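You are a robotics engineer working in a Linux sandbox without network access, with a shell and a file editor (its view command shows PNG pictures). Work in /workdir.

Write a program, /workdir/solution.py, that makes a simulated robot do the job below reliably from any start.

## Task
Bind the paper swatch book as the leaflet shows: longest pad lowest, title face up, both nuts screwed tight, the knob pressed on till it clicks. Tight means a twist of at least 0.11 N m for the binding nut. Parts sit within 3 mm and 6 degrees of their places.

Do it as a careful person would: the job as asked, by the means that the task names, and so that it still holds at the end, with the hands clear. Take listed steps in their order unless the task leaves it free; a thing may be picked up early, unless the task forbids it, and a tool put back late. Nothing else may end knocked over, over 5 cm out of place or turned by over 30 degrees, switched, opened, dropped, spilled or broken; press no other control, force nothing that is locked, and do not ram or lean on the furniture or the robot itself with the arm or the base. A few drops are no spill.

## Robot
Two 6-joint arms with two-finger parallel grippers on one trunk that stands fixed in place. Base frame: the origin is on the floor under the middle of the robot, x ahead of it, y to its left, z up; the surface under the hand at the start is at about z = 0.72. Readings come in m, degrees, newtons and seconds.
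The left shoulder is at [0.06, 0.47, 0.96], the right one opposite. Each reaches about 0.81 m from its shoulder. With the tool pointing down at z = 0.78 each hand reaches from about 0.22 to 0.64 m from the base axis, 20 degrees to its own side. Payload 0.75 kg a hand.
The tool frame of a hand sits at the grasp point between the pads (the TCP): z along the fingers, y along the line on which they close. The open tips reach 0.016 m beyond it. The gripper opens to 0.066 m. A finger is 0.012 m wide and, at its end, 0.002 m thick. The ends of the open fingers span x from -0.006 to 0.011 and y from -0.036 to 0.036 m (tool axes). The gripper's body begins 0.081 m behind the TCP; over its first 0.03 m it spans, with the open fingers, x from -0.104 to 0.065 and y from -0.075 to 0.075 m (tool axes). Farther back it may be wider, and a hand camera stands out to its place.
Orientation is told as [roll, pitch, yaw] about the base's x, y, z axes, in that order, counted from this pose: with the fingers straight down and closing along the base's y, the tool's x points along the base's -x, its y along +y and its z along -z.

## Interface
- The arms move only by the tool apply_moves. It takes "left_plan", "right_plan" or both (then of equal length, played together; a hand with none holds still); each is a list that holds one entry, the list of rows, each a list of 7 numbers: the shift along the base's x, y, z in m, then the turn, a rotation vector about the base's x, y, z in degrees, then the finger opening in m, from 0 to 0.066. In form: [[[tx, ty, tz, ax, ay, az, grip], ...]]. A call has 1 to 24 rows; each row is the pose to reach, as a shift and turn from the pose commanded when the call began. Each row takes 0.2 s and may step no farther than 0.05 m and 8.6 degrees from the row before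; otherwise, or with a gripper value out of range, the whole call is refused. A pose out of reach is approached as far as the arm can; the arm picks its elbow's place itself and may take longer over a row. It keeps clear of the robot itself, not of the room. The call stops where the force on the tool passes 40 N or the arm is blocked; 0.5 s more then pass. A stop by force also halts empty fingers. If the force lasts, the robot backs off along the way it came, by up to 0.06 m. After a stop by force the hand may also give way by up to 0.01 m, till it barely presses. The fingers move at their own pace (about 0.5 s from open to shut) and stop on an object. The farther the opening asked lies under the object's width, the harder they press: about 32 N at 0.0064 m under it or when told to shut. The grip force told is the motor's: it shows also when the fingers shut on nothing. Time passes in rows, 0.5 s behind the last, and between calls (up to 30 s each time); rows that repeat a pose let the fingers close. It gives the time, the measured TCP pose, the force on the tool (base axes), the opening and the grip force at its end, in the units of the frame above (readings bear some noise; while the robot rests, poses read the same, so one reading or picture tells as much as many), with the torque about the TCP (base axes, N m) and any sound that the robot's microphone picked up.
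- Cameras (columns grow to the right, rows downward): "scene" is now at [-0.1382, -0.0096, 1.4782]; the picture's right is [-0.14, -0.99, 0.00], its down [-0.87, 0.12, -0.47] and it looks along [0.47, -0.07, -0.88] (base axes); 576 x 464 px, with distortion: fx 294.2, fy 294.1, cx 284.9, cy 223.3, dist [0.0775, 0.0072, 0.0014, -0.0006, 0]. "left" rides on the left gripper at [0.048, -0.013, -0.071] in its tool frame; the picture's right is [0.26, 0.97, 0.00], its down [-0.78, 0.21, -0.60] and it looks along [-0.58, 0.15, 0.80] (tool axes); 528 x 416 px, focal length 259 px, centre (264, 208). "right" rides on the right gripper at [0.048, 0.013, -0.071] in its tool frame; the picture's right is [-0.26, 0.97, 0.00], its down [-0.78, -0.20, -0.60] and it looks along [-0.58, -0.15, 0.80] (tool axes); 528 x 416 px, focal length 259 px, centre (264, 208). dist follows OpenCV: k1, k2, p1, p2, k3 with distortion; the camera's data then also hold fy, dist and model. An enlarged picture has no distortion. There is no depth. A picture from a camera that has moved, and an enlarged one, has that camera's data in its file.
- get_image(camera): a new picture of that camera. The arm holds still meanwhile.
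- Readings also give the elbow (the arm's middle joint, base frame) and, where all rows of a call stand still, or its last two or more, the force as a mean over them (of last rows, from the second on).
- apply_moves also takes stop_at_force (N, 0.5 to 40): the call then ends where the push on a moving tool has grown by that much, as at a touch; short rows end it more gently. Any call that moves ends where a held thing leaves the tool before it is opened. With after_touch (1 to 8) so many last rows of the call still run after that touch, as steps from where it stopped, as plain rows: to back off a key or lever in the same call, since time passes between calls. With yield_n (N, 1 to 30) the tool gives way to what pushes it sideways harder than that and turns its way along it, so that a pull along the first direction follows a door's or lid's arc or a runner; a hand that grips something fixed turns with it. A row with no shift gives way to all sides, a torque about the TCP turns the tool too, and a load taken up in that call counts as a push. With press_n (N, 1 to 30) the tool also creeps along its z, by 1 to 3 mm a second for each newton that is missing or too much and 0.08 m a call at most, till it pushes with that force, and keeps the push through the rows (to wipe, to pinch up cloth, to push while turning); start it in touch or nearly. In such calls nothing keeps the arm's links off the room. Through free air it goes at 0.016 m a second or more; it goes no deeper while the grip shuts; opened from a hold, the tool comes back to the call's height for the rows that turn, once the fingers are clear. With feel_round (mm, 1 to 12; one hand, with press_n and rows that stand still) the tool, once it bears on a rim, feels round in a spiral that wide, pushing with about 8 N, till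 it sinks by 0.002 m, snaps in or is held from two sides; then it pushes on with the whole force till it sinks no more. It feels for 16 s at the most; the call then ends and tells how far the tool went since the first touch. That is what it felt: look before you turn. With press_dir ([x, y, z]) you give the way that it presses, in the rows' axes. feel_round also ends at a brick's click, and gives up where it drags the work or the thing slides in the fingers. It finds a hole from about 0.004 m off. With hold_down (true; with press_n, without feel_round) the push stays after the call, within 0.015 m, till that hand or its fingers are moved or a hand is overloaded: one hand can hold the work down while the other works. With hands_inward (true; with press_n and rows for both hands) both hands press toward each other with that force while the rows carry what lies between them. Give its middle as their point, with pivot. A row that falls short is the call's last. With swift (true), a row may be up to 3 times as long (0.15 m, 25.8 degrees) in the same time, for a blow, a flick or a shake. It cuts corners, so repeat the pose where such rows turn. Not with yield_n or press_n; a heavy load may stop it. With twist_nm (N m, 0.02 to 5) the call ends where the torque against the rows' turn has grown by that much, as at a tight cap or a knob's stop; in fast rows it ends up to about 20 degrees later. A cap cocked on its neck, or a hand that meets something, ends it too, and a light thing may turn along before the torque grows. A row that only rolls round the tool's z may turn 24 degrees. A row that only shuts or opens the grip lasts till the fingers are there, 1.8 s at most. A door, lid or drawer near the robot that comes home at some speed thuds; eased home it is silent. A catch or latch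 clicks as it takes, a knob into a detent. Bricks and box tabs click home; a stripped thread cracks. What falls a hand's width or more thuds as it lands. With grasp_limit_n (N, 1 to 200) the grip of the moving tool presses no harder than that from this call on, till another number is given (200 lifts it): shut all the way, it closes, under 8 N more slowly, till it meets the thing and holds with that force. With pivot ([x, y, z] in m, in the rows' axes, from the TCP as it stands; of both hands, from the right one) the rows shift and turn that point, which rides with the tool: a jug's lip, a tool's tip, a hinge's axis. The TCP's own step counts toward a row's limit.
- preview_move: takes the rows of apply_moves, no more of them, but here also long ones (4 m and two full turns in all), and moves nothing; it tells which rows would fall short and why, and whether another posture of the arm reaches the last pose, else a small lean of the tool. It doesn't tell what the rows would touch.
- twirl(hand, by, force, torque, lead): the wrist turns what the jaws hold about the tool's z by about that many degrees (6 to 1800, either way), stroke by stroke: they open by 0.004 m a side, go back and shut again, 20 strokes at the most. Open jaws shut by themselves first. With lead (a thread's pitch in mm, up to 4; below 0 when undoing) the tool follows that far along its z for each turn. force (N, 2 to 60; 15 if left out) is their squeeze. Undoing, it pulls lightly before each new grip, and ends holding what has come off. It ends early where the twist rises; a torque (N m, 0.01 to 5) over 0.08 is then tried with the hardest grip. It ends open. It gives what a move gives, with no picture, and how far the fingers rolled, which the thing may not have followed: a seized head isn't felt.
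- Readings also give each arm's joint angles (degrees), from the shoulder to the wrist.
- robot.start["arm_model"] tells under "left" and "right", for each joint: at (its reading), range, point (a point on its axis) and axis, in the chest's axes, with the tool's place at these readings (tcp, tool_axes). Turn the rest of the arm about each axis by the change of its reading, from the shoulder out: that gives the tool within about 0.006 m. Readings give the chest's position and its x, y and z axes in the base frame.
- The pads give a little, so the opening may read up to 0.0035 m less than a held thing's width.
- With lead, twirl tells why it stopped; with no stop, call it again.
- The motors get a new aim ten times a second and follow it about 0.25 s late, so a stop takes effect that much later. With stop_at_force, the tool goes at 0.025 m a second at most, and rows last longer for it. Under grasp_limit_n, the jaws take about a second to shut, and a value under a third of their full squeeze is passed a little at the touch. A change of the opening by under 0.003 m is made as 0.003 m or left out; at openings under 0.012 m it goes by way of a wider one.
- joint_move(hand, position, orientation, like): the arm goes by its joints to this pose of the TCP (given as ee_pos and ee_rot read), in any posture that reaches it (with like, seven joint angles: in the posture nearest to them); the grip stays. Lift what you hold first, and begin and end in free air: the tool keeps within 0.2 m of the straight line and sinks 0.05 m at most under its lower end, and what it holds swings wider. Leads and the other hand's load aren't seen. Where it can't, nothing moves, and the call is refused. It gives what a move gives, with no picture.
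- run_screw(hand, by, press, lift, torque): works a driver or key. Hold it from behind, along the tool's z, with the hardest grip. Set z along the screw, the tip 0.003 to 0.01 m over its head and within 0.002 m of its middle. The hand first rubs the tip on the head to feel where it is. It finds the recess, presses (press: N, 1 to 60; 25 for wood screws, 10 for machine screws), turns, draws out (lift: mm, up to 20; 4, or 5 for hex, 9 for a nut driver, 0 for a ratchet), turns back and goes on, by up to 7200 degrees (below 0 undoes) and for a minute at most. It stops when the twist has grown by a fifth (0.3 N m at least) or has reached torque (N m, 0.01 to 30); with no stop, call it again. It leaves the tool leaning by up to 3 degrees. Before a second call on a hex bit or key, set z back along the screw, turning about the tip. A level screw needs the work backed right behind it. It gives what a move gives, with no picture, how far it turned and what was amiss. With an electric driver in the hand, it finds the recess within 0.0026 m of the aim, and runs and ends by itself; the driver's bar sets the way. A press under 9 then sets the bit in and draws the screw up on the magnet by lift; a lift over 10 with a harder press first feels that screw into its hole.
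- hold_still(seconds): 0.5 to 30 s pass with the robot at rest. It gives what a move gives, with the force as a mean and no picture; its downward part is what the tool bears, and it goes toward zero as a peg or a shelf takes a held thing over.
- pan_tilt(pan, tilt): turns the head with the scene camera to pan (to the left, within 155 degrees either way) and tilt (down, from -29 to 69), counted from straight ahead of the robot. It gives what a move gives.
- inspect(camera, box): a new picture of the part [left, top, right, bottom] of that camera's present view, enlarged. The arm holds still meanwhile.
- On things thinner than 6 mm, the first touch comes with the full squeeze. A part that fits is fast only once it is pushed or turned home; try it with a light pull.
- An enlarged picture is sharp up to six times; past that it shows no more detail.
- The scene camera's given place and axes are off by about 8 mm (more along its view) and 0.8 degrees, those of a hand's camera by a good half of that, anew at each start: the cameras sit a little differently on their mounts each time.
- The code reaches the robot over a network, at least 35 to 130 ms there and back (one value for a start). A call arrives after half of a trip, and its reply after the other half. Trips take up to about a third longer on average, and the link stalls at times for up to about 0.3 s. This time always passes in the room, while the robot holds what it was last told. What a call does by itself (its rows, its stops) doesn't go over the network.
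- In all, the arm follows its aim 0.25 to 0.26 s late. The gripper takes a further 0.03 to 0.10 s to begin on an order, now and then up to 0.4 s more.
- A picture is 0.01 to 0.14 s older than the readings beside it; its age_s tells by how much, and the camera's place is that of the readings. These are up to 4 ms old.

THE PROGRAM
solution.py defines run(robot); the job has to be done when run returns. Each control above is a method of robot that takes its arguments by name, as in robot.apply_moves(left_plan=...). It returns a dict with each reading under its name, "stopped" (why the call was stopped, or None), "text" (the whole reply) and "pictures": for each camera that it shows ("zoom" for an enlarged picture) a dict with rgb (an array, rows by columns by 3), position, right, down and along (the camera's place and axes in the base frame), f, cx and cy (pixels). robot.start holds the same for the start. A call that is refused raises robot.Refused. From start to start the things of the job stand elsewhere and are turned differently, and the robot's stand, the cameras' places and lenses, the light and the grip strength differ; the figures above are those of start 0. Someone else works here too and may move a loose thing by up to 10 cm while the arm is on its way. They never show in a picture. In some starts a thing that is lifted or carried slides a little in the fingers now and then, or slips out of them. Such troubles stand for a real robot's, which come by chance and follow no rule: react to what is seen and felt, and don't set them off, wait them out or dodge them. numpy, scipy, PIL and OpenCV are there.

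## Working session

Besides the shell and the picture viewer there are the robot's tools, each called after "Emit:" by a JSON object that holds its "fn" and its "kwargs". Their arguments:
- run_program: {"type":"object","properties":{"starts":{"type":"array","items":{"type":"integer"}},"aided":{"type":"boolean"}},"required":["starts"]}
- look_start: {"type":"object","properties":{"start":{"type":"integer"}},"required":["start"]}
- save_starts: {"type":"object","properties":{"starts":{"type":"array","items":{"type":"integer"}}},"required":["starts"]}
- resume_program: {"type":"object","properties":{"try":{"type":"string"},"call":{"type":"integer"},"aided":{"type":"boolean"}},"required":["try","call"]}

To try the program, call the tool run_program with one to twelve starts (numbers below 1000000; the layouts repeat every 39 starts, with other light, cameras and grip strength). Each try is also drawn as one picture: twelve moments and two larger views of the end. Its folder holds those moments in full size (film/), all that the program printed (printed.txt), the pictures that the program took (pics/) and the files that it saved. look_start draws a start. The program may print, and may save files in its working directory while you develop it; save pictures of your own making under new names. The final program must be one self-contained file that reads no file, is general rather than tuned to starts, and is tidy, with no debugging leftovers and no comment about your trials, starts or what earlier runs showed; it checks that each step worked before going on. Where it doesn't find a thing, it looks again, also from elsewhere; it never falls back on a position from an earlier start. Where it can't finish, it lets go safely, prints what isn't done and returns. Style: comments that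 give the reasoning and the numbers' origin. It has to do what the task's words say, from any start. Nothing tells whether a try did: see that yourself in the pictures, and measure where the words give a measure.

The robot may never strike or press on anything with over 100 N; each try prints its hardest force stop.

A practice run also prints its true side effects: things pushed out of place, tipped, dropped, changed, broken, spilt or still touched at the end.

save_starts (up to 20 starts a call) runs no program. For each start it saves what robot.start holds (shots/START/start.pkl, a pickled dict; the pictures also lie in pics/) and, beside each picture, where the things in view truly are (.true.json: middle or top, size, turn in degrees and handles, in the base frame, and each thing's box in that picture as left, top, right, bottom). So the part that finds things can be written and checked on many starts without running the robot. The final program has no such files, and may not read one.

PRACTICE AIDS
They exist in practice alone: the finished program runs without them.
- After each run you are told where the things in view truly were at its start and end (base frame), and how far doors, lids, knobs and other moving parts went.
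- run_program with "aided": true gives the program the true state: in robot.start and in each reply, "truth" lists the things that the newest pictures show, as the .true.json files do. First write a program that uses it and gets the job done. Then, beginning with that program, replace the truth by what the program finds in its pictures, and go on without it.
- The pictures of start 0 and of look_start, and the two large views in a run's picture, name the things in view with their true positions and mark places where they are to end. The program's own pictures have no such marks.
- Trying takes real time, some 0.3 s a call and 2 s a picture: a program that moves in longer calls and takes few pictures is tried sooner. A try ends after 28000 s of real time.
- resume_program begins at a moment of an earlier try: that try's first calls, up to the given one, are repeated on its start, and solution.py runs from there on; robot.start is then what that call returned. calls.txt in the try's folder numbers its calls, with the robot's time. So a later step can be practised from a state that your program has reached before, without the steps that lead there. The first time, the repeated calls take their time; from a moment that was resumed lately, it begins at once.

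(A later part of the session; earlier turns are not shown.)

View /workdir/v.png

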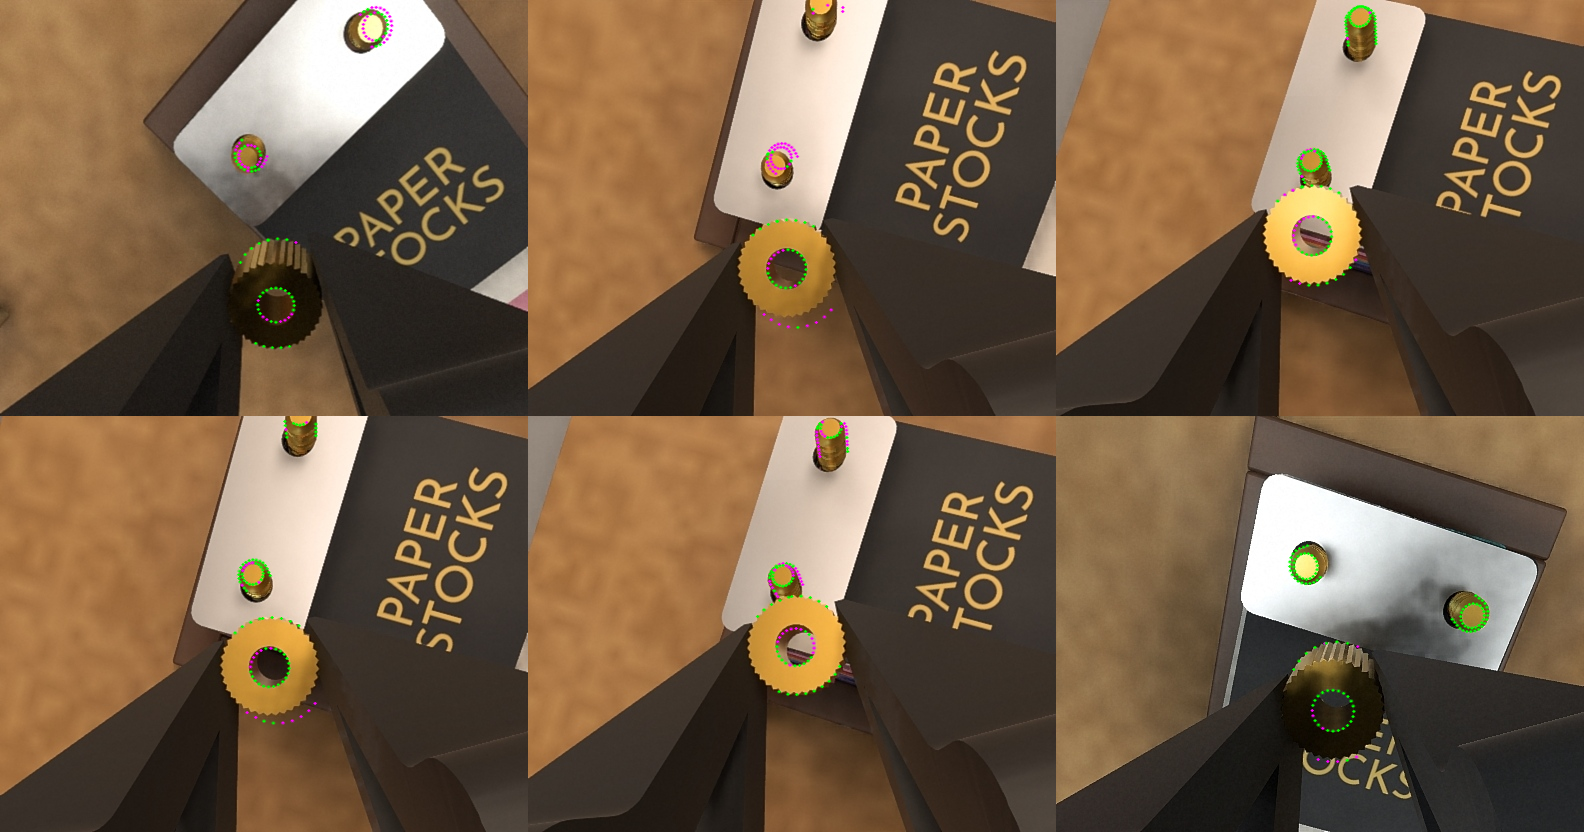

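```bash
cd /workdir; ls; ls src dev; wc -l src/*; cat build.sh; cat src/a_head.py src/b_arm.py
```

```text
__pycache__
build.sh
dev
m1.png
mont.py
pics
runs
shots
solution.py
src
start0
truthtab.py
tt.txt
v.png
v1.png
v2.png
dev:
a2.py
a3.py
a4.py
a5.py
a6.py
a7.py
a8.py
arm.py
b1.py
b2.py
b3.py
calls.py
ctl.py
devcal.py
e1.py
e10.py
e11.py
e12.py
e13.py
e14.py
e2.py
e3.py
e4.py
e5.py
e6.py
e7.py
e8.py
e9.py
g1.py
g2.pkl
g2.py
g3.py
g4.pkl
g4.py
g5.py
k1.py
k2.py
kin.py
lag.py
lag2.py
lag3.py
mock.py
n1.py
n2.py
n3.py
n4.py
nlib.py
replay.py
s1.py
sheet.py
t1.py
t10.py
t11.py
t12.py
t13.py
t14.py
t15.py
t16.py
t17.py
t18.py
t19.py
t2.py
t20.py
t3.py
t4.py
t5.pkl
t5.py
t6.py
t7.py
t8.py
t9.py
vis.py
xlib.py

src:
a_head.py
b_arm.py
c_vision.py
d_survey.py
e_kit.py
f_plan.py
g_job.py
z_dev.py
  142 src/a_head.py
  213 src/b_arm.py
  327 src/c_vision.py
   86 src/d_survey.py
  147 src/e_kit.py
  164 src/f_plan.py
  383 src/g_job.py
   79 src/z_dev.py
 1541 total
#!/bin/sh
# ./build.sh [final | dev/file.py]
cd /workdir
if [ "$1" = final ]; then cat src/[a-y]_*.py > solution.py; else cat src/[a-y]_*.py $1 src/z_dev.py > solution.py; fi
python3 -m py_compile solution.py && wc -l solution.py
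"""Bind the paper swatch book.

The hand cameras survey the kit, and the same pictures calibrate both arms. The right hand then
threads the pads (longest first), the front cover and the spine strip onto the posts, screws both
nuts tight and presses the knob on. What it cannot reach is first ferried to a free spot.
Lengths are in m and angles in radians unless a name or a comment says otherwise.
"""
import itertools
from collections import namedtuple

import cv2
import numpy as np
from scipy.ndimage import gaussian_filter1d, map_coordinates, maximum_filter
from scipy.optimize import least_squares
from scipy.spatial.transform import Rotation

MM = 0.001
DEG = np.pi / 180
UP = np.array([0.0, 0.0, 1.0])

# The kit's sizes, measured in hand camera pictures. Where the parts lie is always looked up.
WIDTH = 52 * MM                          # of every sheet
HEAD = 12 * MM                           # from the holes to the sheet's near end
HOLE_Y, HOLE_R = 15 * MM, 3.5 * MM
SHEETS = [("%d mm pad" % n, n * MM, 3.9 * MM) for n in range(142, 77, -8)] + [
    ("front cover", 68 * MM, 3 * MM), ("spine strip", 24 * MM, 3 * MM)]   # in the leaflet's order
BACK_LENGTH, BACK_TOP = 172 * MM, 6 * MM
POST_TOP, POST_R = 57.8 * MM, 2.92 * MM
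SHOULDER = POST_TOP - 12.3 * MM          # where a post's thread ends; a sheet can catch on it
TIGHT = 0.11                             # N m, from the task
PIN_TOP, PIN_R, PIN_X = 16 * MM, 2.8 * MM, -148 * MM
JIG_X, JIG_HALF, JIG_TOP = -74 * MM, (98.2 * MM, 38.6 * MM), 4.5 * MM
BOARD_X, BOARD_HALF, BOARD_THICK = -54 * MM, (150 * MM, 370 * MM), 9 * MM
RISER_TOP, RISER_HALF = 10 * MM, 18 * MM   # the block that each sheet starts on, 0.6 of its length
WORKSPACE = np.array([(0.16, -0.68), (0.78, 0.58)])      # two corners of all that the arms reach
STAND_X, STAND_Z = 0.175, 0.835          # the front edge of the plate that carries the arms
TABLE_Z = 0.72                           # from the task; the survey refines it
# Round parts as (radius, height) from the foot upward.
POST_TIP = np.array([(POST_R, POST_TOP - 1.6 * MM), (2.03 * MM, POST_TOP)])
PIN = np.array([(PIN_R, BACK_TOP), (PIN_R, PIN_TOP - MM), (1.92 * MM, PIN_TOP)])
NUT = MM * np.array([(7.9, 0), (7.9, 13)])
KNOB_NECK = MM * np.array([(7.4, 0), (7.4, 9.5)])
KNOB_HEAD = MM * np.array([(7.4, 9.5), (8.5, 11.3), (9, 13.3), (8.8, 15.2), (8, 16.4), (6, 17)])
NUT_BORE = 3.05 * MM

# The gripper, from the task's figures and the fingers' outline in the hand cameras.
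TIPS = MM * np.array([2.5, 0, 16])       # the point between the fingertips, in the tool's frame
TIP_HALF = 5.1 * MM                      # half of a fingertip's width
OPEN = 66 * MM
DOWN = np.diag([-1.0, 1.0, -1.0])        # the tool's axes at roll = pitch = yaw = 0


class Trouble(Exception):
    """A step did not work out; the text tells what was seen or felt."""


class Lost(Trouble):
    """The part in work is not where it was thought to be."""


# ---------------------------------------------------------------------------------- geometry

def rot_x(a):
    return np.array([[1, 0, 0], [0, np.cos(a), -np.sin(a)], [0, np.sin(a), np.cos(a)]])


def rot_y(a):
    return np.array([[np.cos(a), 0, np.sin(a)], [0, 1, 0], [-np.sin(a), 0, np.cos(a)]])


def rot_z(a):
    return np.array([[np.cos(a), -np.sin(a), 0], [np.sin(a), np.cos(a), 0], [0, 0, 1]])


def rot(vector):
    return cv2.Rodrigues(np.asarray(vector, float))[0]


def rotvec(matrix):
    return Rotation.from_matrix(matrix).as_rotvec()


def unit(v):
    return v / np.maximum(np.linalg.norm(v, axis=-1, keepdims=True), 1e-12)


def first(items):
    return items[0]


def grid(*axes):
    return np.array(list(itertools.product(*axes)), float)


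class Pose:
    """A rigid motion. `a @ b` chains two of them, `a(points)` moves points."""

    def __init__(self, p=(0, 0, 0), R=np.eye(3)):
        self.p, self.R = np.array(p, float), R

    def __matmul__(self, other):
        return Pose(self(other.p), self.R @ other.R)

    def __call__(self, points):
        return np.asarray(points) @ self.R.T + self.p

    def inv(self):
        return Pose(-self.p @ self.R, self.R.T)

    def shifted(self, by):
        return Pose(self.p + by, self.R)

    def raised(self, by):
        return self.shifted(by * UP)

    @property
    def yaw(self):
        return np.arctan2(self.R[1, 0], self.R[0, 0])

    @property
    def tilt(self):
        return np.arccos(np.clip(self.R[2, 2], -1, 1))


def flat(x, y, z, yaw=0.0):
    return Pose((x, y, z), rot_z(yaw))


def hand_pose(tips, heading, lean):
    """The tool with its fingertips at `tips`, its camera on the side of `heading`, pointing that way by `lean`.

    The fingers close level and across the heading. A lean of about 30 degrees lets the camera look
    straight down on what they hold.
    """
    R = rot_z(heading) @ rot_y(-lean) @ rot_x(np.pi)
    return Pose(tips - R @ TIPS, R)


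def finger_points(opening, side, depths):
    """Corners of a finger's cross-sections at these depths behind its tip (tool frame)."""
    return TIPS + [(x * (TIP_HALF + 0.2 * d), side * (opening / 2 + y), -d) for d in depths
                   for x in (-1, 0, 1) for y in (0, max(2 * MM, 0.5 * MM + 0.4 * d))]

# -------------------------------------------------------------------------------------- arms

class Chain:
    """Closed-form kinematics of an arm: waist, shoulder, elbow and a spherical wrist."""
    JOINTS = [0, 1, 3, 4, 5, 6]          # the third of the seven readings is a fixed joint
    FLANGE = rot_y(-np.pi / 2) @ DOWN

    def __init__(self, model, chest):
        points = np.array(model["point"]) + chest
        upper = points[3] - points[1]
        self.shoulder = points[1]
        self.mirror = np.sign(model["axis"][0][2])       # the left arm's roll joints count back
        self.upper = np.linalg.norm(upper)
        self.crook = np.arccos(upper[2] / self.upper) - model["at"][1] * DEG
        self.fore = np.linalg.norm(points[5] - points[3])
        self.hand = np.linalg.norm(model["tcp"] + chest - points[5])
        self.range = np.array(model["range"])[self.JOINTS] * DEG

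    def forward(self, q):
        waist = rot_z(self.mirror * q[0])
        fore = waist @ rot_y(q[1] + q[2] - np.pi / 2)
        R = fore @ rot_x(self.mirror * q[3]) @ rot_y(q[4]) @ rot_x(self.mirror * q[5]) @ self.FLANGE
        elbow = self.shoulder + self.upper * (waist @ rot_y(q[1] + self.crook))[:, 2]
        return Pose(elbow + self.fore * fore[:, 0] + self.hand * R[:, 2], R)

    def wrist(self, tool):
        return tool.p - self.hand * tool.R[:, 2] - self.shoulder

    def inverse(self, tool):
        """The elbow-up joint angles for this pose; of a stretched arm if it is too far."""
        w = self.wrist(tool)
        d = min(np.linalg.norm(w), self.upper + self.fore - 1e-6)
        waist = np.arctan2(w[1], w[0])
        pitch = (np.arccos(unit(w)[2])
                 - np.arccos((self.upper ** 2 + d * d - self.fore ** 2) / (2 * self.upper * d)))
        bend = np.arccos((d * d - self.upper ** 2 - self.fore ** 2) / (2 * self.upper * self.fore))
        M = (rot_z(waist) @ rot_y(pitch + bend - np.pi / 2)).T @ tool.R @ self.FLANGE.T
        return np.array([self.mirror * waist, pitch - self.crook, bend + self.crook,
                         self.mirror * np.arctan2(M[1, 0], -M[2, 0]), np.arccos(np.clip(M[0, 0], -1, 1)),
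                         self.mirror * np.arctan2(M[0, 1], M[0, 2])])


class Arm:
    """One arm, moved in true coordinates.

    Two errors are made up for. The readings are off by an offset in each joint, and the camera
    sits off its told place: `calibration` holds both. And each soft joint rests behind its
    command, by one lag after moving up and by another after moving down: `lag` learns these.
    """
    TYPICAL_LAG = DEG * np.array([[-0.25, -1.7, -0.95, -0.2, -0.2, -0.38], [0.25, -0.4, -0.1, 0.1, 0.05, 0.36]])
    LAG_SPREAD = DEG * np.array([0.35, 0.7, 0.45, 0.25, 0.2, 0.25])
    STIFFNESS = 250                                      # N m per radian, of shoulder and elbow alike

    def __init__(self, robot, name):
        self.robot, self.name = robot, name
        self.chain = Chain(robot.start["arm_model"][name], np.array(robot.start["chest position"]))
        self.side = -self.chain.mirror                   # +1 for the left arm
        self.calibration = np.zeros(9)                   # joint offsets, then the camera's turn
        self.lag = self.TYPICAL_LAG.copy()
        self.opening = OPEN
        self.part = self.held = None                     # what it holds, and that in the tool's frame
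        self.heard = ""
        self.take_readings(robot.start)
        self.command, self.adrift = self.q, True         # adrift: the command is only guessed
        picture = robot.start["pictures"][name]
        u, _, v = np.linalg.svd(np.array([picture[k] for k in ("right", "down", "along")]).T)
        self.seat = self.chain.forward(self.q).inv() @ Pose(picture["position"], u @ v)

    def take_readings(self, reply):
        self.reply = reply
        self.heard += str(reply.get("heard", ""))
        R = Rotation.from_euler("xyz", self.reading("ee_rot"), degrees=True).as_matrix() @ DOWN
        self.q = self.chain.inverse(Pose(self.reading("ee_pos"), R))
        return reply

    def reading(self, key):
        return self.reply[self.name + "_" + key]

    @property
    def bears(self):
        """Whether something pushes the hand up. In free air the joints' friction shows as up to 4.5 N."""
        return self.reading("ft_force")[2] > 5

    def tool_at(self, q):
        return self.chain.forward(q + self.calibration[:6])

    @property
    def tool(self):
        return self.tool_at(self.q)

    @property
    def mount(self):
        """The camera in the tool's frame. It is turned about the fingertips, whose place in its view is known."""
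        return Pose(TIPS, rot(self.calibration[6:])) @ self.seat.shifted(-TIPS)

    def joints_for(self, tool):
        return self.chain.inverse(tool) - self.calibration[:6]

    def reaches(self, tool):
        """Within the joints' ranges, with room for the lag, and clear of both singular postures."""
        if np.linalg.norm(self.chain.wrist(tool)) > self.chain.upper + self.chain.fore:
            return False
        q = self.joints_for(tool)
        margin = DEG * np.array([3, 2, 0, 50, 3, 2.5])
        return bool(np.all(q > self.chain.range[:, 0] + margin) and np.all(q < self.chain.range[:, 1] - margin)
                    and q[2] - self.chain.crook > 20 * DEG and q[4] > 7 * DEG)

    def aim(self, q, way):
        """The command under which the joints come to rest at q, when they have moved this `way`."""
        return q + self.lag.mean(0) + np.clip(way / (0.06 * DEG), -1, 1) * (self.lag[1] - self.lag[0]) / 2

    def learn(self, way):
        """After a move through free air, the joints' distance from their command is their lag."""
        # The two wrist rolls stand in for each other, the more so the straighter the wrist is.
        rolls = 0.2 * np.sin(self.q[4]) ** 2
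        for lag, moved in zip(self.lag, (way < -0.06 * DEG, way > 0.06 * DEG)):
            lag += moved * [0.35, 0.35, 0.2, rolls, 0.15, rolls] * np.clip(self.command - self.q - lag, -0.6 * DEG, 0.6 * DEG)
        self.lag = np.clip(self.lag, self.TYPICAL_LAG - self.LAG_SPREAD, self.TYPICAL_LAG + self.LAG_SPREAD)

    def go(self, tool):
        """Move by the joints, from free air to free air."""
        way = self.joints_for(tool) - self.q
        self.command = self.aim(self.q + way, way)
        pose = self.chain.forward(self.command)
        self.take_readings(self.robot.joint_move(
            hand=self.name, position=pose.p.tolist(), like=np.insert(self.command / DEG, 2, 0).tolist(),
            orientation=Rotation.from_matrix(pose.R @ DOWN).as_euler("xyz", degrees=True).tolist()))
        self.adrift = False
        if not self.stopped():
            self.learn(way)

    def stopped(self):
        """After a stop the motors hold the arm where it is."""
        if self.reply["stopped"]:
            self.command, self.adrift = self.aim(self.q, np.zeros(6)), True
        return self.reply["stopped"]

    def play(self, commands, **options):
        """Send joint commands as rows. Rows count from the last command, so that is kept track of."""
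        steps = []
        for a, b in zip([self.command] + commands, commands):
            change = self.chain.forward(a).inv() @ self.chain.forward(b)
            n = 1 + int(max(np.linalg.norm(change.p) / (42 * MM), np.linalg.norm(rotvec(change.R)) / (8 * DEG)))
            steps += [a + (b - a) * (i + 1) / n for i in range(n)]
        for begin in range(0, len(steps), 24):
            start, rows = self.chain.forward(self.command), []
            for self.command in steps[begin:begin + 24]:
                pose = self.chain.forward(self.command)
                rows.append([*(pose.p - start.p), *(rotvec(pose.R @ start.R.T) / DEG), self.opening])
            self.take_readings(self.robot.apply_moves(**{self.name + "_plan": [np.array(rows).tolist()]}, **options))
            if self.stopped():
                break
        return self.reply

    def follow(self, tools, **options):
        path = [self.q] + [self.joints_for(tool) for tool in tools]
        return self.play([self.aim(b, (b - a) * len(tools)) for a, b in zip(path, path[1:])], **options)

    def straight(self, goal, free=False):
        """Shift the tool along a straight line; gives how far above the goal it stays."""
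        way, turns = goal.p - self.tool.p, self.joints_for(goal) - self.q
        n = 2 + int(np.linalg.norm(way) / (7 * MM))
        self.follow([goal.shifted(-way * i / n) for i in reversed(range(n))])
        if free and not self.bears and not self.adrift:
            self.learn(turns)
        return self.miss(goal)[2]

    def miss(self, goal):
        return self.tool(TIPS) - goal(TIPS)

    def settle(self, tool, within):
        """Come down on a pose in free air till it is hit closely: each approach scatters by about 0.6 mm."""
        for attempt in range(8):
            if self.miss(tool)[2] < 5 * MM:
                self.straight(tool.raised(7 * MM), True)
            if self.straight(tool, True) > 3 * MM and self.bears and attempt:
                raise Trouble("something keeps the %s hand from coming down" % self.name)
            if np.linalg.norm(self.miss(tool) * (1, 1, 0.4)) < within * (1 + 0.1 * attempt):
                break

    def touch_down(self, tool):
        """Come down on this pose and on, till the hand stays behind: then it bears on something."""
        for deeper in MM * np.array([2.5, 4.5, 6.5, 8.5]):
            if self.straight(tool.raised(-deeper)) > 2 * MM:
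                break

    def push(self, forces):
        """Press straight down with each of these forces (N) in turn, for as long as the caller asks for more.

        A lower command alone would also push outward, so each joint is wound up by its own lever.
        """
        q = self.q
        levers = np.array([(self.tool(TIPS) - self.tool_at(q + nudge)(TIPS))[2] for nudge in 1e-5 * np.eye(6)]) / 1e-5
        for force in forces:
            yield self.play([self.aim(q, levers * (0, 1, 1, 0, 0, 0)) + force * levers / self.STIFFNESS] * 2)

    def fingers(self, opening, limit=200):
        """Open or shut the fingers; gives the opening that they reach."""
        self.opening = opening
        self.play([self.command] * 2, grasp_limit_n=limit)
        return self.reading("grip_width")

    def look(self, at=None, zoom=1.0):
        """A picture, enlarged round the point `at` if asked."""
        if zoom == 1:
            return View(self, self.robot.get_image(camera=self.name)["pictures"][self.name])
        whole = View(self, self.robot.start["pictures"][self.name])
        half = whole.size / zoom / 2
        middle = np.clip(whole.project(at), half, whole.size - half)
        box = np.r_[middle - half, middle + half].astype(int).tolist()
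        return View(self, self.robot.inspect(camera=self.name, box=box)["pictures"]["zoom"])
```

```bash
cd /workdir; cat src/c_vision.py
```

```text
# ------------------------------------------------------------------------ outlines of the parts
# An outline is a function of the camera's place in the part's frame. It gives points on the edges
# that show from there, and the edges' directions. A sheet's frame and the book's have their origin
# between the holes, at the underside, with x toward the near end; a round part's is at its foot.

def join(*edges):
    return np.vstack([e[0] for e in edges]), np.vstack([e[1] for e in edges])


def line(a, b, step=3 * MM):
    a, b = np.array(a), np.array(b)
    n = max(2, int(np.linalg.norm(b - a) / step))
    return a + np.linspace(0, 1, n)[:, None] * (b - a), np.tile(unit(b - a), (n, 1))


def circle(x, y, z, r, n=16):
    a = np.arange(n) * 2 * np.pi / n
    return np.c_[x + r * np.cos(a), y + r * np.sin(a), np.full(n, z)], np.c_[-np.sin(a), np.cos(a), 0 * a]


def slab(eye, x0, x1, half, top, bottom):
    """The sides of a slab, without its rounded corners: the lower edge where the side shows."""
    c = 4 * MM
    sides = [line((x0 + c, y, z), (x1 - c, y, z)) for y in (-half, half)
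             for z in [bottom if eye[1] / y > 1 else top]]
    ends = [line((x, c - half, z), (x, half - c, z)) for x, shows in ((x0, eye[0] < x0), (x1, eye[0] > x1))
            for z in [bottom if shows else top]]
    return sides + ends


def silhouette(eye, profile, x=0.0, y=0.0, step=1.5 * MM):
    """The outline of a convex round body: the hull of its circles as seen from the eye."""
    points = np.vstack([circle(x, y, z, r, 48)[0] for r, z in profile])
    seen = np.float32((points - eye)[:, :2] / (points - eye)[:, 2:] * (profile[-1][1] - eye[2]))
    order = cv2.convexHull(seen, returnPoints=False)[:, 0]
    order = np.r_[order, order[0]]
    length = np.r_[0, np.cumsum(np.linalg.norm(np.diff(seen[order], axis=0), axis=1))]
    at = np.arange(0, length[-1], step)
    here, ahead, behind = (np.transpose([np.interp(at + d, length, c, period=length[-1]) for c in points[order].T])
                           for d in (0, step / 3, -step / 3))
    return here, unit(ahead - behind)


def beside(eye, edges, centre, radius, side=1):
    """Those edges that, seen from the eye, lie outside a level circle; inside it with `side` -1."""
    points, ways = edges
    crossing = points + (eye - points) * ((centre[2] - points[:, 2]) / (eye[2] - points[:, 2]))[:, None]
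    keep = side * (np.linalg.norm(crossing - centre, axis=1) - radius) > 0
    return points[keep], ways[keep]


def sheet_outline(length, thick):
    def outline(eye):
        # A hole's wall has the sheet's colour, so the clear edge is that of what shows through both rims.
        rims = [beside(eye, circle(0, y, z, HOLE_R, 20), (0, y, thick - z), HOLE_R, -1)
                for y in (-HOLE_Y, HOLE_Y) for z in (0, thick)]
        return join(*slab(eye, HEAD - length, HEAD, WIDTH / 2, thick, 0), *rims)
    return outline


def top_outline(length, thick):
    """A sheet's upper edges alone: on the stack, its lower ones merge with the next sheet's."""
    return lambda eye: join(*slab(eye, HEAD - length, HEAD, WIDTH / 2, thick, thick))


def back_outline(eye):
    return join(*slab(eye, HEAD - BACK_LENGTH, HEAD, WIDTH / 2, BACK_TOP, BACK_TOP),
                *slab(eye, JIG_X - JIG_HALF[0], JIG_X + JIG_HALF[0], JIG_HALF[1], JIG_TOP, 0))


def stud_outline(eye, x, y, profile):
    """A post or the pin: its silhouette without the foot, and the rim of its flat tip."""
    points, ways = silhouette(eye, profile, x, y, 0.7 * MM)
    keep = points[:, 2] > profile[0, 1] + 0.1 * MM
    return join((points[keep], ways[keep]), circle(x, y, profile[-1, 1], profile[-1, 0], 20))


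def posts_outline(bare, sides=(-1, 1)):
    """The posts, of which the length `bare` shows; lower down than 20 mm they tell nothing more."""
    profile = np.vstack([(POST_R, POST_TOP - min(bare, 20 * MM)), POST_TIP])
    return lambda eye: join(*(stud_outline(eye, 0, side * HOLE_Y, profile) for side in sides))


def pin_outline(eye):
    return stud_outline(eye, PIN_X, 0, PIN)


def nut_outline(eye):
    return join(silhouette(eye, NUT), circle(0, 0, NUT[-1, 1], NUT_BORE, 24))


def knob_outline(eye):
    return join(*(beside(eye, silhouette(eye, own, step=MM), height * UP, radius + 0.5 * MM)
                  for own, (radius, height) in ((KNOB_HEAD, KNOB_NECK[0]), (KNOB_NECK, KNOB_HEAD[2]))))


# ------------------------------------------------------------------------------------ pictures

def edge_field(tones):
    """Each pixel's edge direction as a doubled angle, the same for a step up and down; weak edges count less."""
    tones = cv2.GaussianBlur(tones, (0, 0), 0.5)
    slope = (cv2.Sobel(tones, cv2.CV_32F, 0, 1) + 1j * cv2.Sobel(tones, cv2.CV_32F, 1, 0)) / 8
    return np.sum(slope ** 2, 2) / (np.sum(np.abs(slope) ** 2, 2) + 0.25 ** 2)


class View:
    """A hand camera's picture. Its pose follows the arm's calibration, also a later one."""

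    def __init__(self, arm, picture):
        self.arm, self.q, self.rgb = arm, arm.q, picture["rgb"]
        self.f, self.centre = picture["f"], np.array([picture["cx"], picture["cy"]])
        self.size = np.array(self.rgb.shape[1::-1])
        self.zoom = self.f / arm.robot.start["pictures"][arm.name]["f"]
        self.opening = arm.reading("grip_width")
        # The square root evens out the grain, and the edges' strength in light and shade.
        self.tones = cv2.GaussianBlur(np.sqrt(self.rgb.astype(np.float32) + 4), (0, 0), 0.7)
        self.hidden = np.zeros(self.rgb.shape[:2], np.uint8)
        for side in (-1, 1):
            corners = finger_points(self.opening, side, (0, 66 * MM))
            self.hide(arm.tool(np.vstack([corners, corners[6:] + (-25 * MM, side * 6 * MM, 0)])))   # its base bulges

    @property
    def camera(self):
        return self.arm.tool_at(self.q) @ self.arm.mount

    def camera_slopes(self):
        """How the camera shifts and turns with each number of the calibration."""
        camera, calibration, slopes = self.camera, self.arm.calibration, []
        for nudge in 1e-5 * np.eye(len(calibration)):
            self.arm.calibration = calibration + nudge
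            slopes.append(np.r_[self.camera.p - camera.p, rotvec(self.camera.R @ camera.R.T)] / 1e-5)
        self.arm.calibration = calibration
        return np.transpose(slopes)

    def pixels(self, in_camera):
        return self.centre + self.f * in_camera[..., :2] / np.maximum(in_camera[..., 2:], 5 * MM)

    def project(self, points):
        return self.pixels(self.camera.inv()(points))

    def hide(self, corners):
        """Leave out what lies behind the body with these corners, and 1 mm round it."""
        hull = cv2.convexHull(np.int32(self.project(corners)))
        cv2.fillConvexPoly(self.hidden, hull, 1)
        cv2.polylines(self.hidden, [hull], True, 1, 1 + int(5 * self.zoom))

    def clear(self, pixels):
        """Which pixels lie well within the picture and are not hidden."""
        inside = np.all((pixels > 5) & (pixels < self.size - 5), axis=-1)
        return inside & (self.sample(self.hidden, pixels, cv2.INTER_NEAREST) == 0)

    @staticmethod
    def sample(image, pixels, how=cv2.INTER_LINEAR):
        at = np.float32(np.clip(pixels, -9999, 9999) - 0.5).reshape(len(pixels), -1, 2)
        return cv2.remap(image, at, None, how).reshape(pixels.shape[:-1] + image.shape[2:])

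    def colour(self, points):
        return np.median(self.sample(self.rgb, self.project(points)), axis=0) + 1.0

    def edges(self, pose, outline, reach):
        """Look across the outline, up to `reach` to either side, for the edges in the picture.

        Gives the outline's points in view, the pixels found, their normals and which are real.
        """
        to_camera = self.camera.inv() @ pose
        points, ways = outline(to_camera.inv().p)
        pixels = self.pixels(to_camera(points))
        keep = self.clear(pixels)
        points, pixels = points[keep], pixels[keep]
        if not keep.any():
            return points, pixels, pixels, np.zeros(0, bool)
        along = unit(self.pixels(to_camera(points + 0.1 * MM * ways[keep])) - pixels)
        normal = along[:, ::-1] * (1, -1)
        reach = max(1.5, reach * self.f / np.median(to_camera(points)[:, 2]))
        steps = np.arange(-reach - 2, reach + 2, 0.5)
        across = pixels[:, None] + steps[:, None] * normal[:, None]
        profile = sum(self.sample(self.tones, across + k * along[:, None]) for k in (-1, 0, 1)) / 3
        slope = 2 * np.linalg.norm(gaussian_filter1d(profile, 1.2 * self.zoom ** 0.4, axis=1, order=1), axis=2)
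        peaks = slope[:, 1:-1] * (slope[:, 1:-1] >= np.maximum(slope[:, :-2], slope[:, 2:]))
        best = np.argmax(np.sqrt(peaks) * np.exp(-0.7 * (steps[1:-1] / reach) ** 2), axis=1)
        rows = np.arange(len(points))
        low, top, high = (slope[rows, best + k] for k in range(3))
        offset = steps[best + 1] + 0.25 * (low - high) / np.minimum(low - 2 * top + high, -1e-6)
        real = peaks[rows, best] > 0.16 / self.zoom ** 0.3           # grain and cork stay under this
        return points, pixels + np.clip(offset, -reach - 2, reach + 2)[:, None] * normal, normal, real


def misses(view, pose, points, pixels, normal):
    """How far the found edges lie from the outline, in pixels of the plain picture."""
    return np.sum((view.project(pose(points)) - pixels) * normal, axis=1) / view.zoom ** 0.6


def support(views, pose, outline):
    """The share of the outline in view that lies on edges, and the share that is in view."""
    on_edge = in_view = 0
    for view in views:
        points, pixels, normal, real = view.edges(pose, outline, 0.5 * MM)
        on_edge += np.sum(real & (np.abs(misses(view, pose, points, pixels, normal)) < 0.9))
        in_view += len(points)
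    return on_edge / max(in_view, 1), in_view / len(outline(pose.inv()(views[0].camera.p))[0]) / len(views)


def edge_terms(view, pose, points, pixels, normal, real, search):
    """For a least squares step: the misses, their weights and their slopes by a shift of the points."""
    camera = view.camera
    local = camera.inv()(pose(points))
    scale = view.f / local[:, 2] / view.zoom ** 0.6
    slope = scale[:, None] * np.c_[normal, -np.sum(normal * local[:, :2], 1) / local[:, 2]] @ camera.R.T
    miss = misses(view, pose, points, pixels, normal)
    # Edges are good to about half a pixel; the far-off ones belong to something else.
    return miss, real / 0.5 ** 2 / (1 + (miss / np.maximum(0.5, scale * search / 3)) ** 2), slope


def fit(views, pose, outline, doubt, reach=3 * MM):
    """Move the outline onto the edges in the views, searching less widely in each round.

    `doubt` tells how far the pose may be off: a shift along its own axes, then a turn about them.
    """
    start, change, doubt = pose, np.zeros(6), np.maximum(doubt, 1e-7)
    for search in np.geomspace(reach, 0.4 * MM, 5):
        found = [(view, view.edges(pose, outline, search)) for view in views]
        for _ in range(3):
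            H, b = np.diag(1 / doubt ** 2), -change / doubt ** 2
            for view, edges in found:
                if len(edges[0]):
                    miss, weight, slope = edge_terms(view, pose, *edges, search)
                    J = np.c_[slope @ start.R, np.cross(edges[0], slope @ pose.R)]
                    H, b = H + J.T * weight @ J, b - J.T * weight @ miss
            change = change + np.linalg.solve(H, b)
            pose = start @ Pose(change[:3], rot(change[3:]))
    return pose


def scan(view, poses, outline, shifts):
    """Of these poses, each shifted along its own axes by each of `shifts`, the one that lies best on edges."""
    field, found = edge_field(view.tones), []
    field = np.dstack([field.real, field.imag])
    for pose in poses:
        to_camera = view.camera.inv() @ pose
        points, ways = outline(to_camera.inv().p)
        pixels = view.pixels(to_camera(points + shifts[:, None]))
        along = unit(view.pixels(to_camera(points + 0.1 * MM * ways)) - view.pixels(to_camera(points))) @ (1, 1j)
        agreement = (view.sample(field, pixels) @ (1, 1j) * along ** 2).real
        # A hidden point tells nothing either way. Of near equals, the smaller shift is the likelier.
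        score = np.where(view.clear(pixels), agreement, 0.4).mean(1) - 0.05 * np.sum(shifts ** 2, 1) / np.max(shifts) ** 2
        found.append((score.max(), pose @ Pose(shifts[score.argmax()])))
    return max(found, key=first)[1]


def square(reach, step, heights=(0,)):
    across = np.arange(-reach, reach + step / 2, step)
    return grid(across, across, heights)


def doubt_of(across, height, yaw=0.0, tilt=0.0):
    return np.array([across, across, height, tilt, tilt, yaw])


class Plan:
    """The views redrawn from straight above, for things at height z, in 1 mm pixels.

    `field` is the mean of their edge fields, in which the edges at other heights blur out.
    """

    def __init__(self, views, z, area=WORKSPACE):
        self.z, self.corner = z, area[0]
        self.shape = tuple(np.int32((area[1] - area[0]) / MM))
        grid = np.float32(self.place(np.stack(np.mgrid[:self.shape[0], :self.shape[1]], -1)))
        self.field, self.weight = np.zeros(self.shape, np.complex64), np.zeros(self.shape, np.float32)
        for view in views:
            pixels, rays = view.project(grid), grid - view.camera.p
            steep = np.float32(-unit(rays)[..., 2])
            seen = cv2.erode(np.uint8(view.clear(pixels) & (steep > 0.55)), np.ones((9, 9)))
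            weight = seen * steep ** 4
            self.field += weight * edge_field(view.sample(view.tones, pixels))
            self.weight += weight
        self.field /= self.weight + 0.02

    def place(self, cells):
        xy = self.corner + np.asarray(cells) * MM
        return np.concatenate([xy, np.full(xy.shape[:-1] + (1,), self.z)], -1)

    def agreement(self, pose, points, ways):
        """How well the edges agree with this piece of an outline (1 at best)."""
        cells = np.clip(np.int32(np.round((pose(points)[:, :2] - self.corner) / MM)), 0, np.array(self.shape) - 1)
        return -np.mean(self.field[tuple(cells.T)] * (ways @ pose.R.T @ (1, -1j, 0)) ** 2).real

    def match(self, points, ways):
        """The agreement with this outline for each place."""
        size = int(np.abs(points[:, :2]).max() / MM) + 2
        kernel = np.zeros((2 * size + 1,) * 2, np.complex64)
        np.add.at(kernel, tuple(np.int32(np.round(points[:, :2] / MM)).T + size), -(ways @ (1, 1j, 0)) ** 2)
        kernel /= len(points)
        return sum(cv2.filter2D(np.ascontiguousarray(part(self.field)), -1, np.ascontiguousarray(part(kernel)))
                   for part in (np.real, np.imag))

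    def peaks(self, score, least):
        """Where the score has its peaks, best first."""
        cells = np.argwhere((score == maximum_filter(score, 9)) & (score > least))
        cells = cells[np.all((cells > 1) & (cells < np.array(self.shape) - 2), axis=1)]
        cells = cells[np.argsort(-score[tuple(cells.T)])]
        slopes = [(score[tuple((cells + d).T)], score[tuple((cells - d).T)]) for d in ((1, 0), (0, 1))]
        fine = [(a - b) / 2 / np.maximum(2 * score[tuple(cells.T)] - a - b, 1e-6) for a, b in slopes]
        return self.place(cells + np.transpose(fine))

    def rings(self, radius, least):
        return self.peaks(self.match(*circle(0, 0, 0, radius, 64)), least)

    def hole_pairs(self, least):
        holes = self.rings(0.87 * HOLE_R, least)[:80]                # seen aslant, they look smaller
        return [(a, b) for a, b in itertools.combinations(holes, 2)
                if abs(np.linalg.norm(a - b) - 2 * HOLE_Y) < 3.5 * MM]

    def sheets(self, length):
        """Poses, at the plan's height, where a sheet of this length may lie, each with its score."""
        if not hasattr(self, "pairs"):
            self.pairs = self.hole_pairs(0.25)
        left, right, end, head = slab(np.zeros(3), HEAD - length, HEAD, WIDTH / 2, 0, 0)
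        sides, found = join(left, right, head), []
        for a, b in self.pairs:
            yaw = np.arctan2(a[0] - b[0], b[1] - a[1])
            poses = [flat(*(a + b) / 2, yaw + turn + bit * DEG) for turn in (0, np.pi) for bit in range(-4, 5)]
            # All sheets agree on the sides as far as they go; the far end tells the length.
            found.append(max((((self.agreement(pose, *sides) + self.agreement(pose, *end)) / 2, pose)
                              for pose in poses), key=first))
        return sorted(found, key=first, reverse=True)
```

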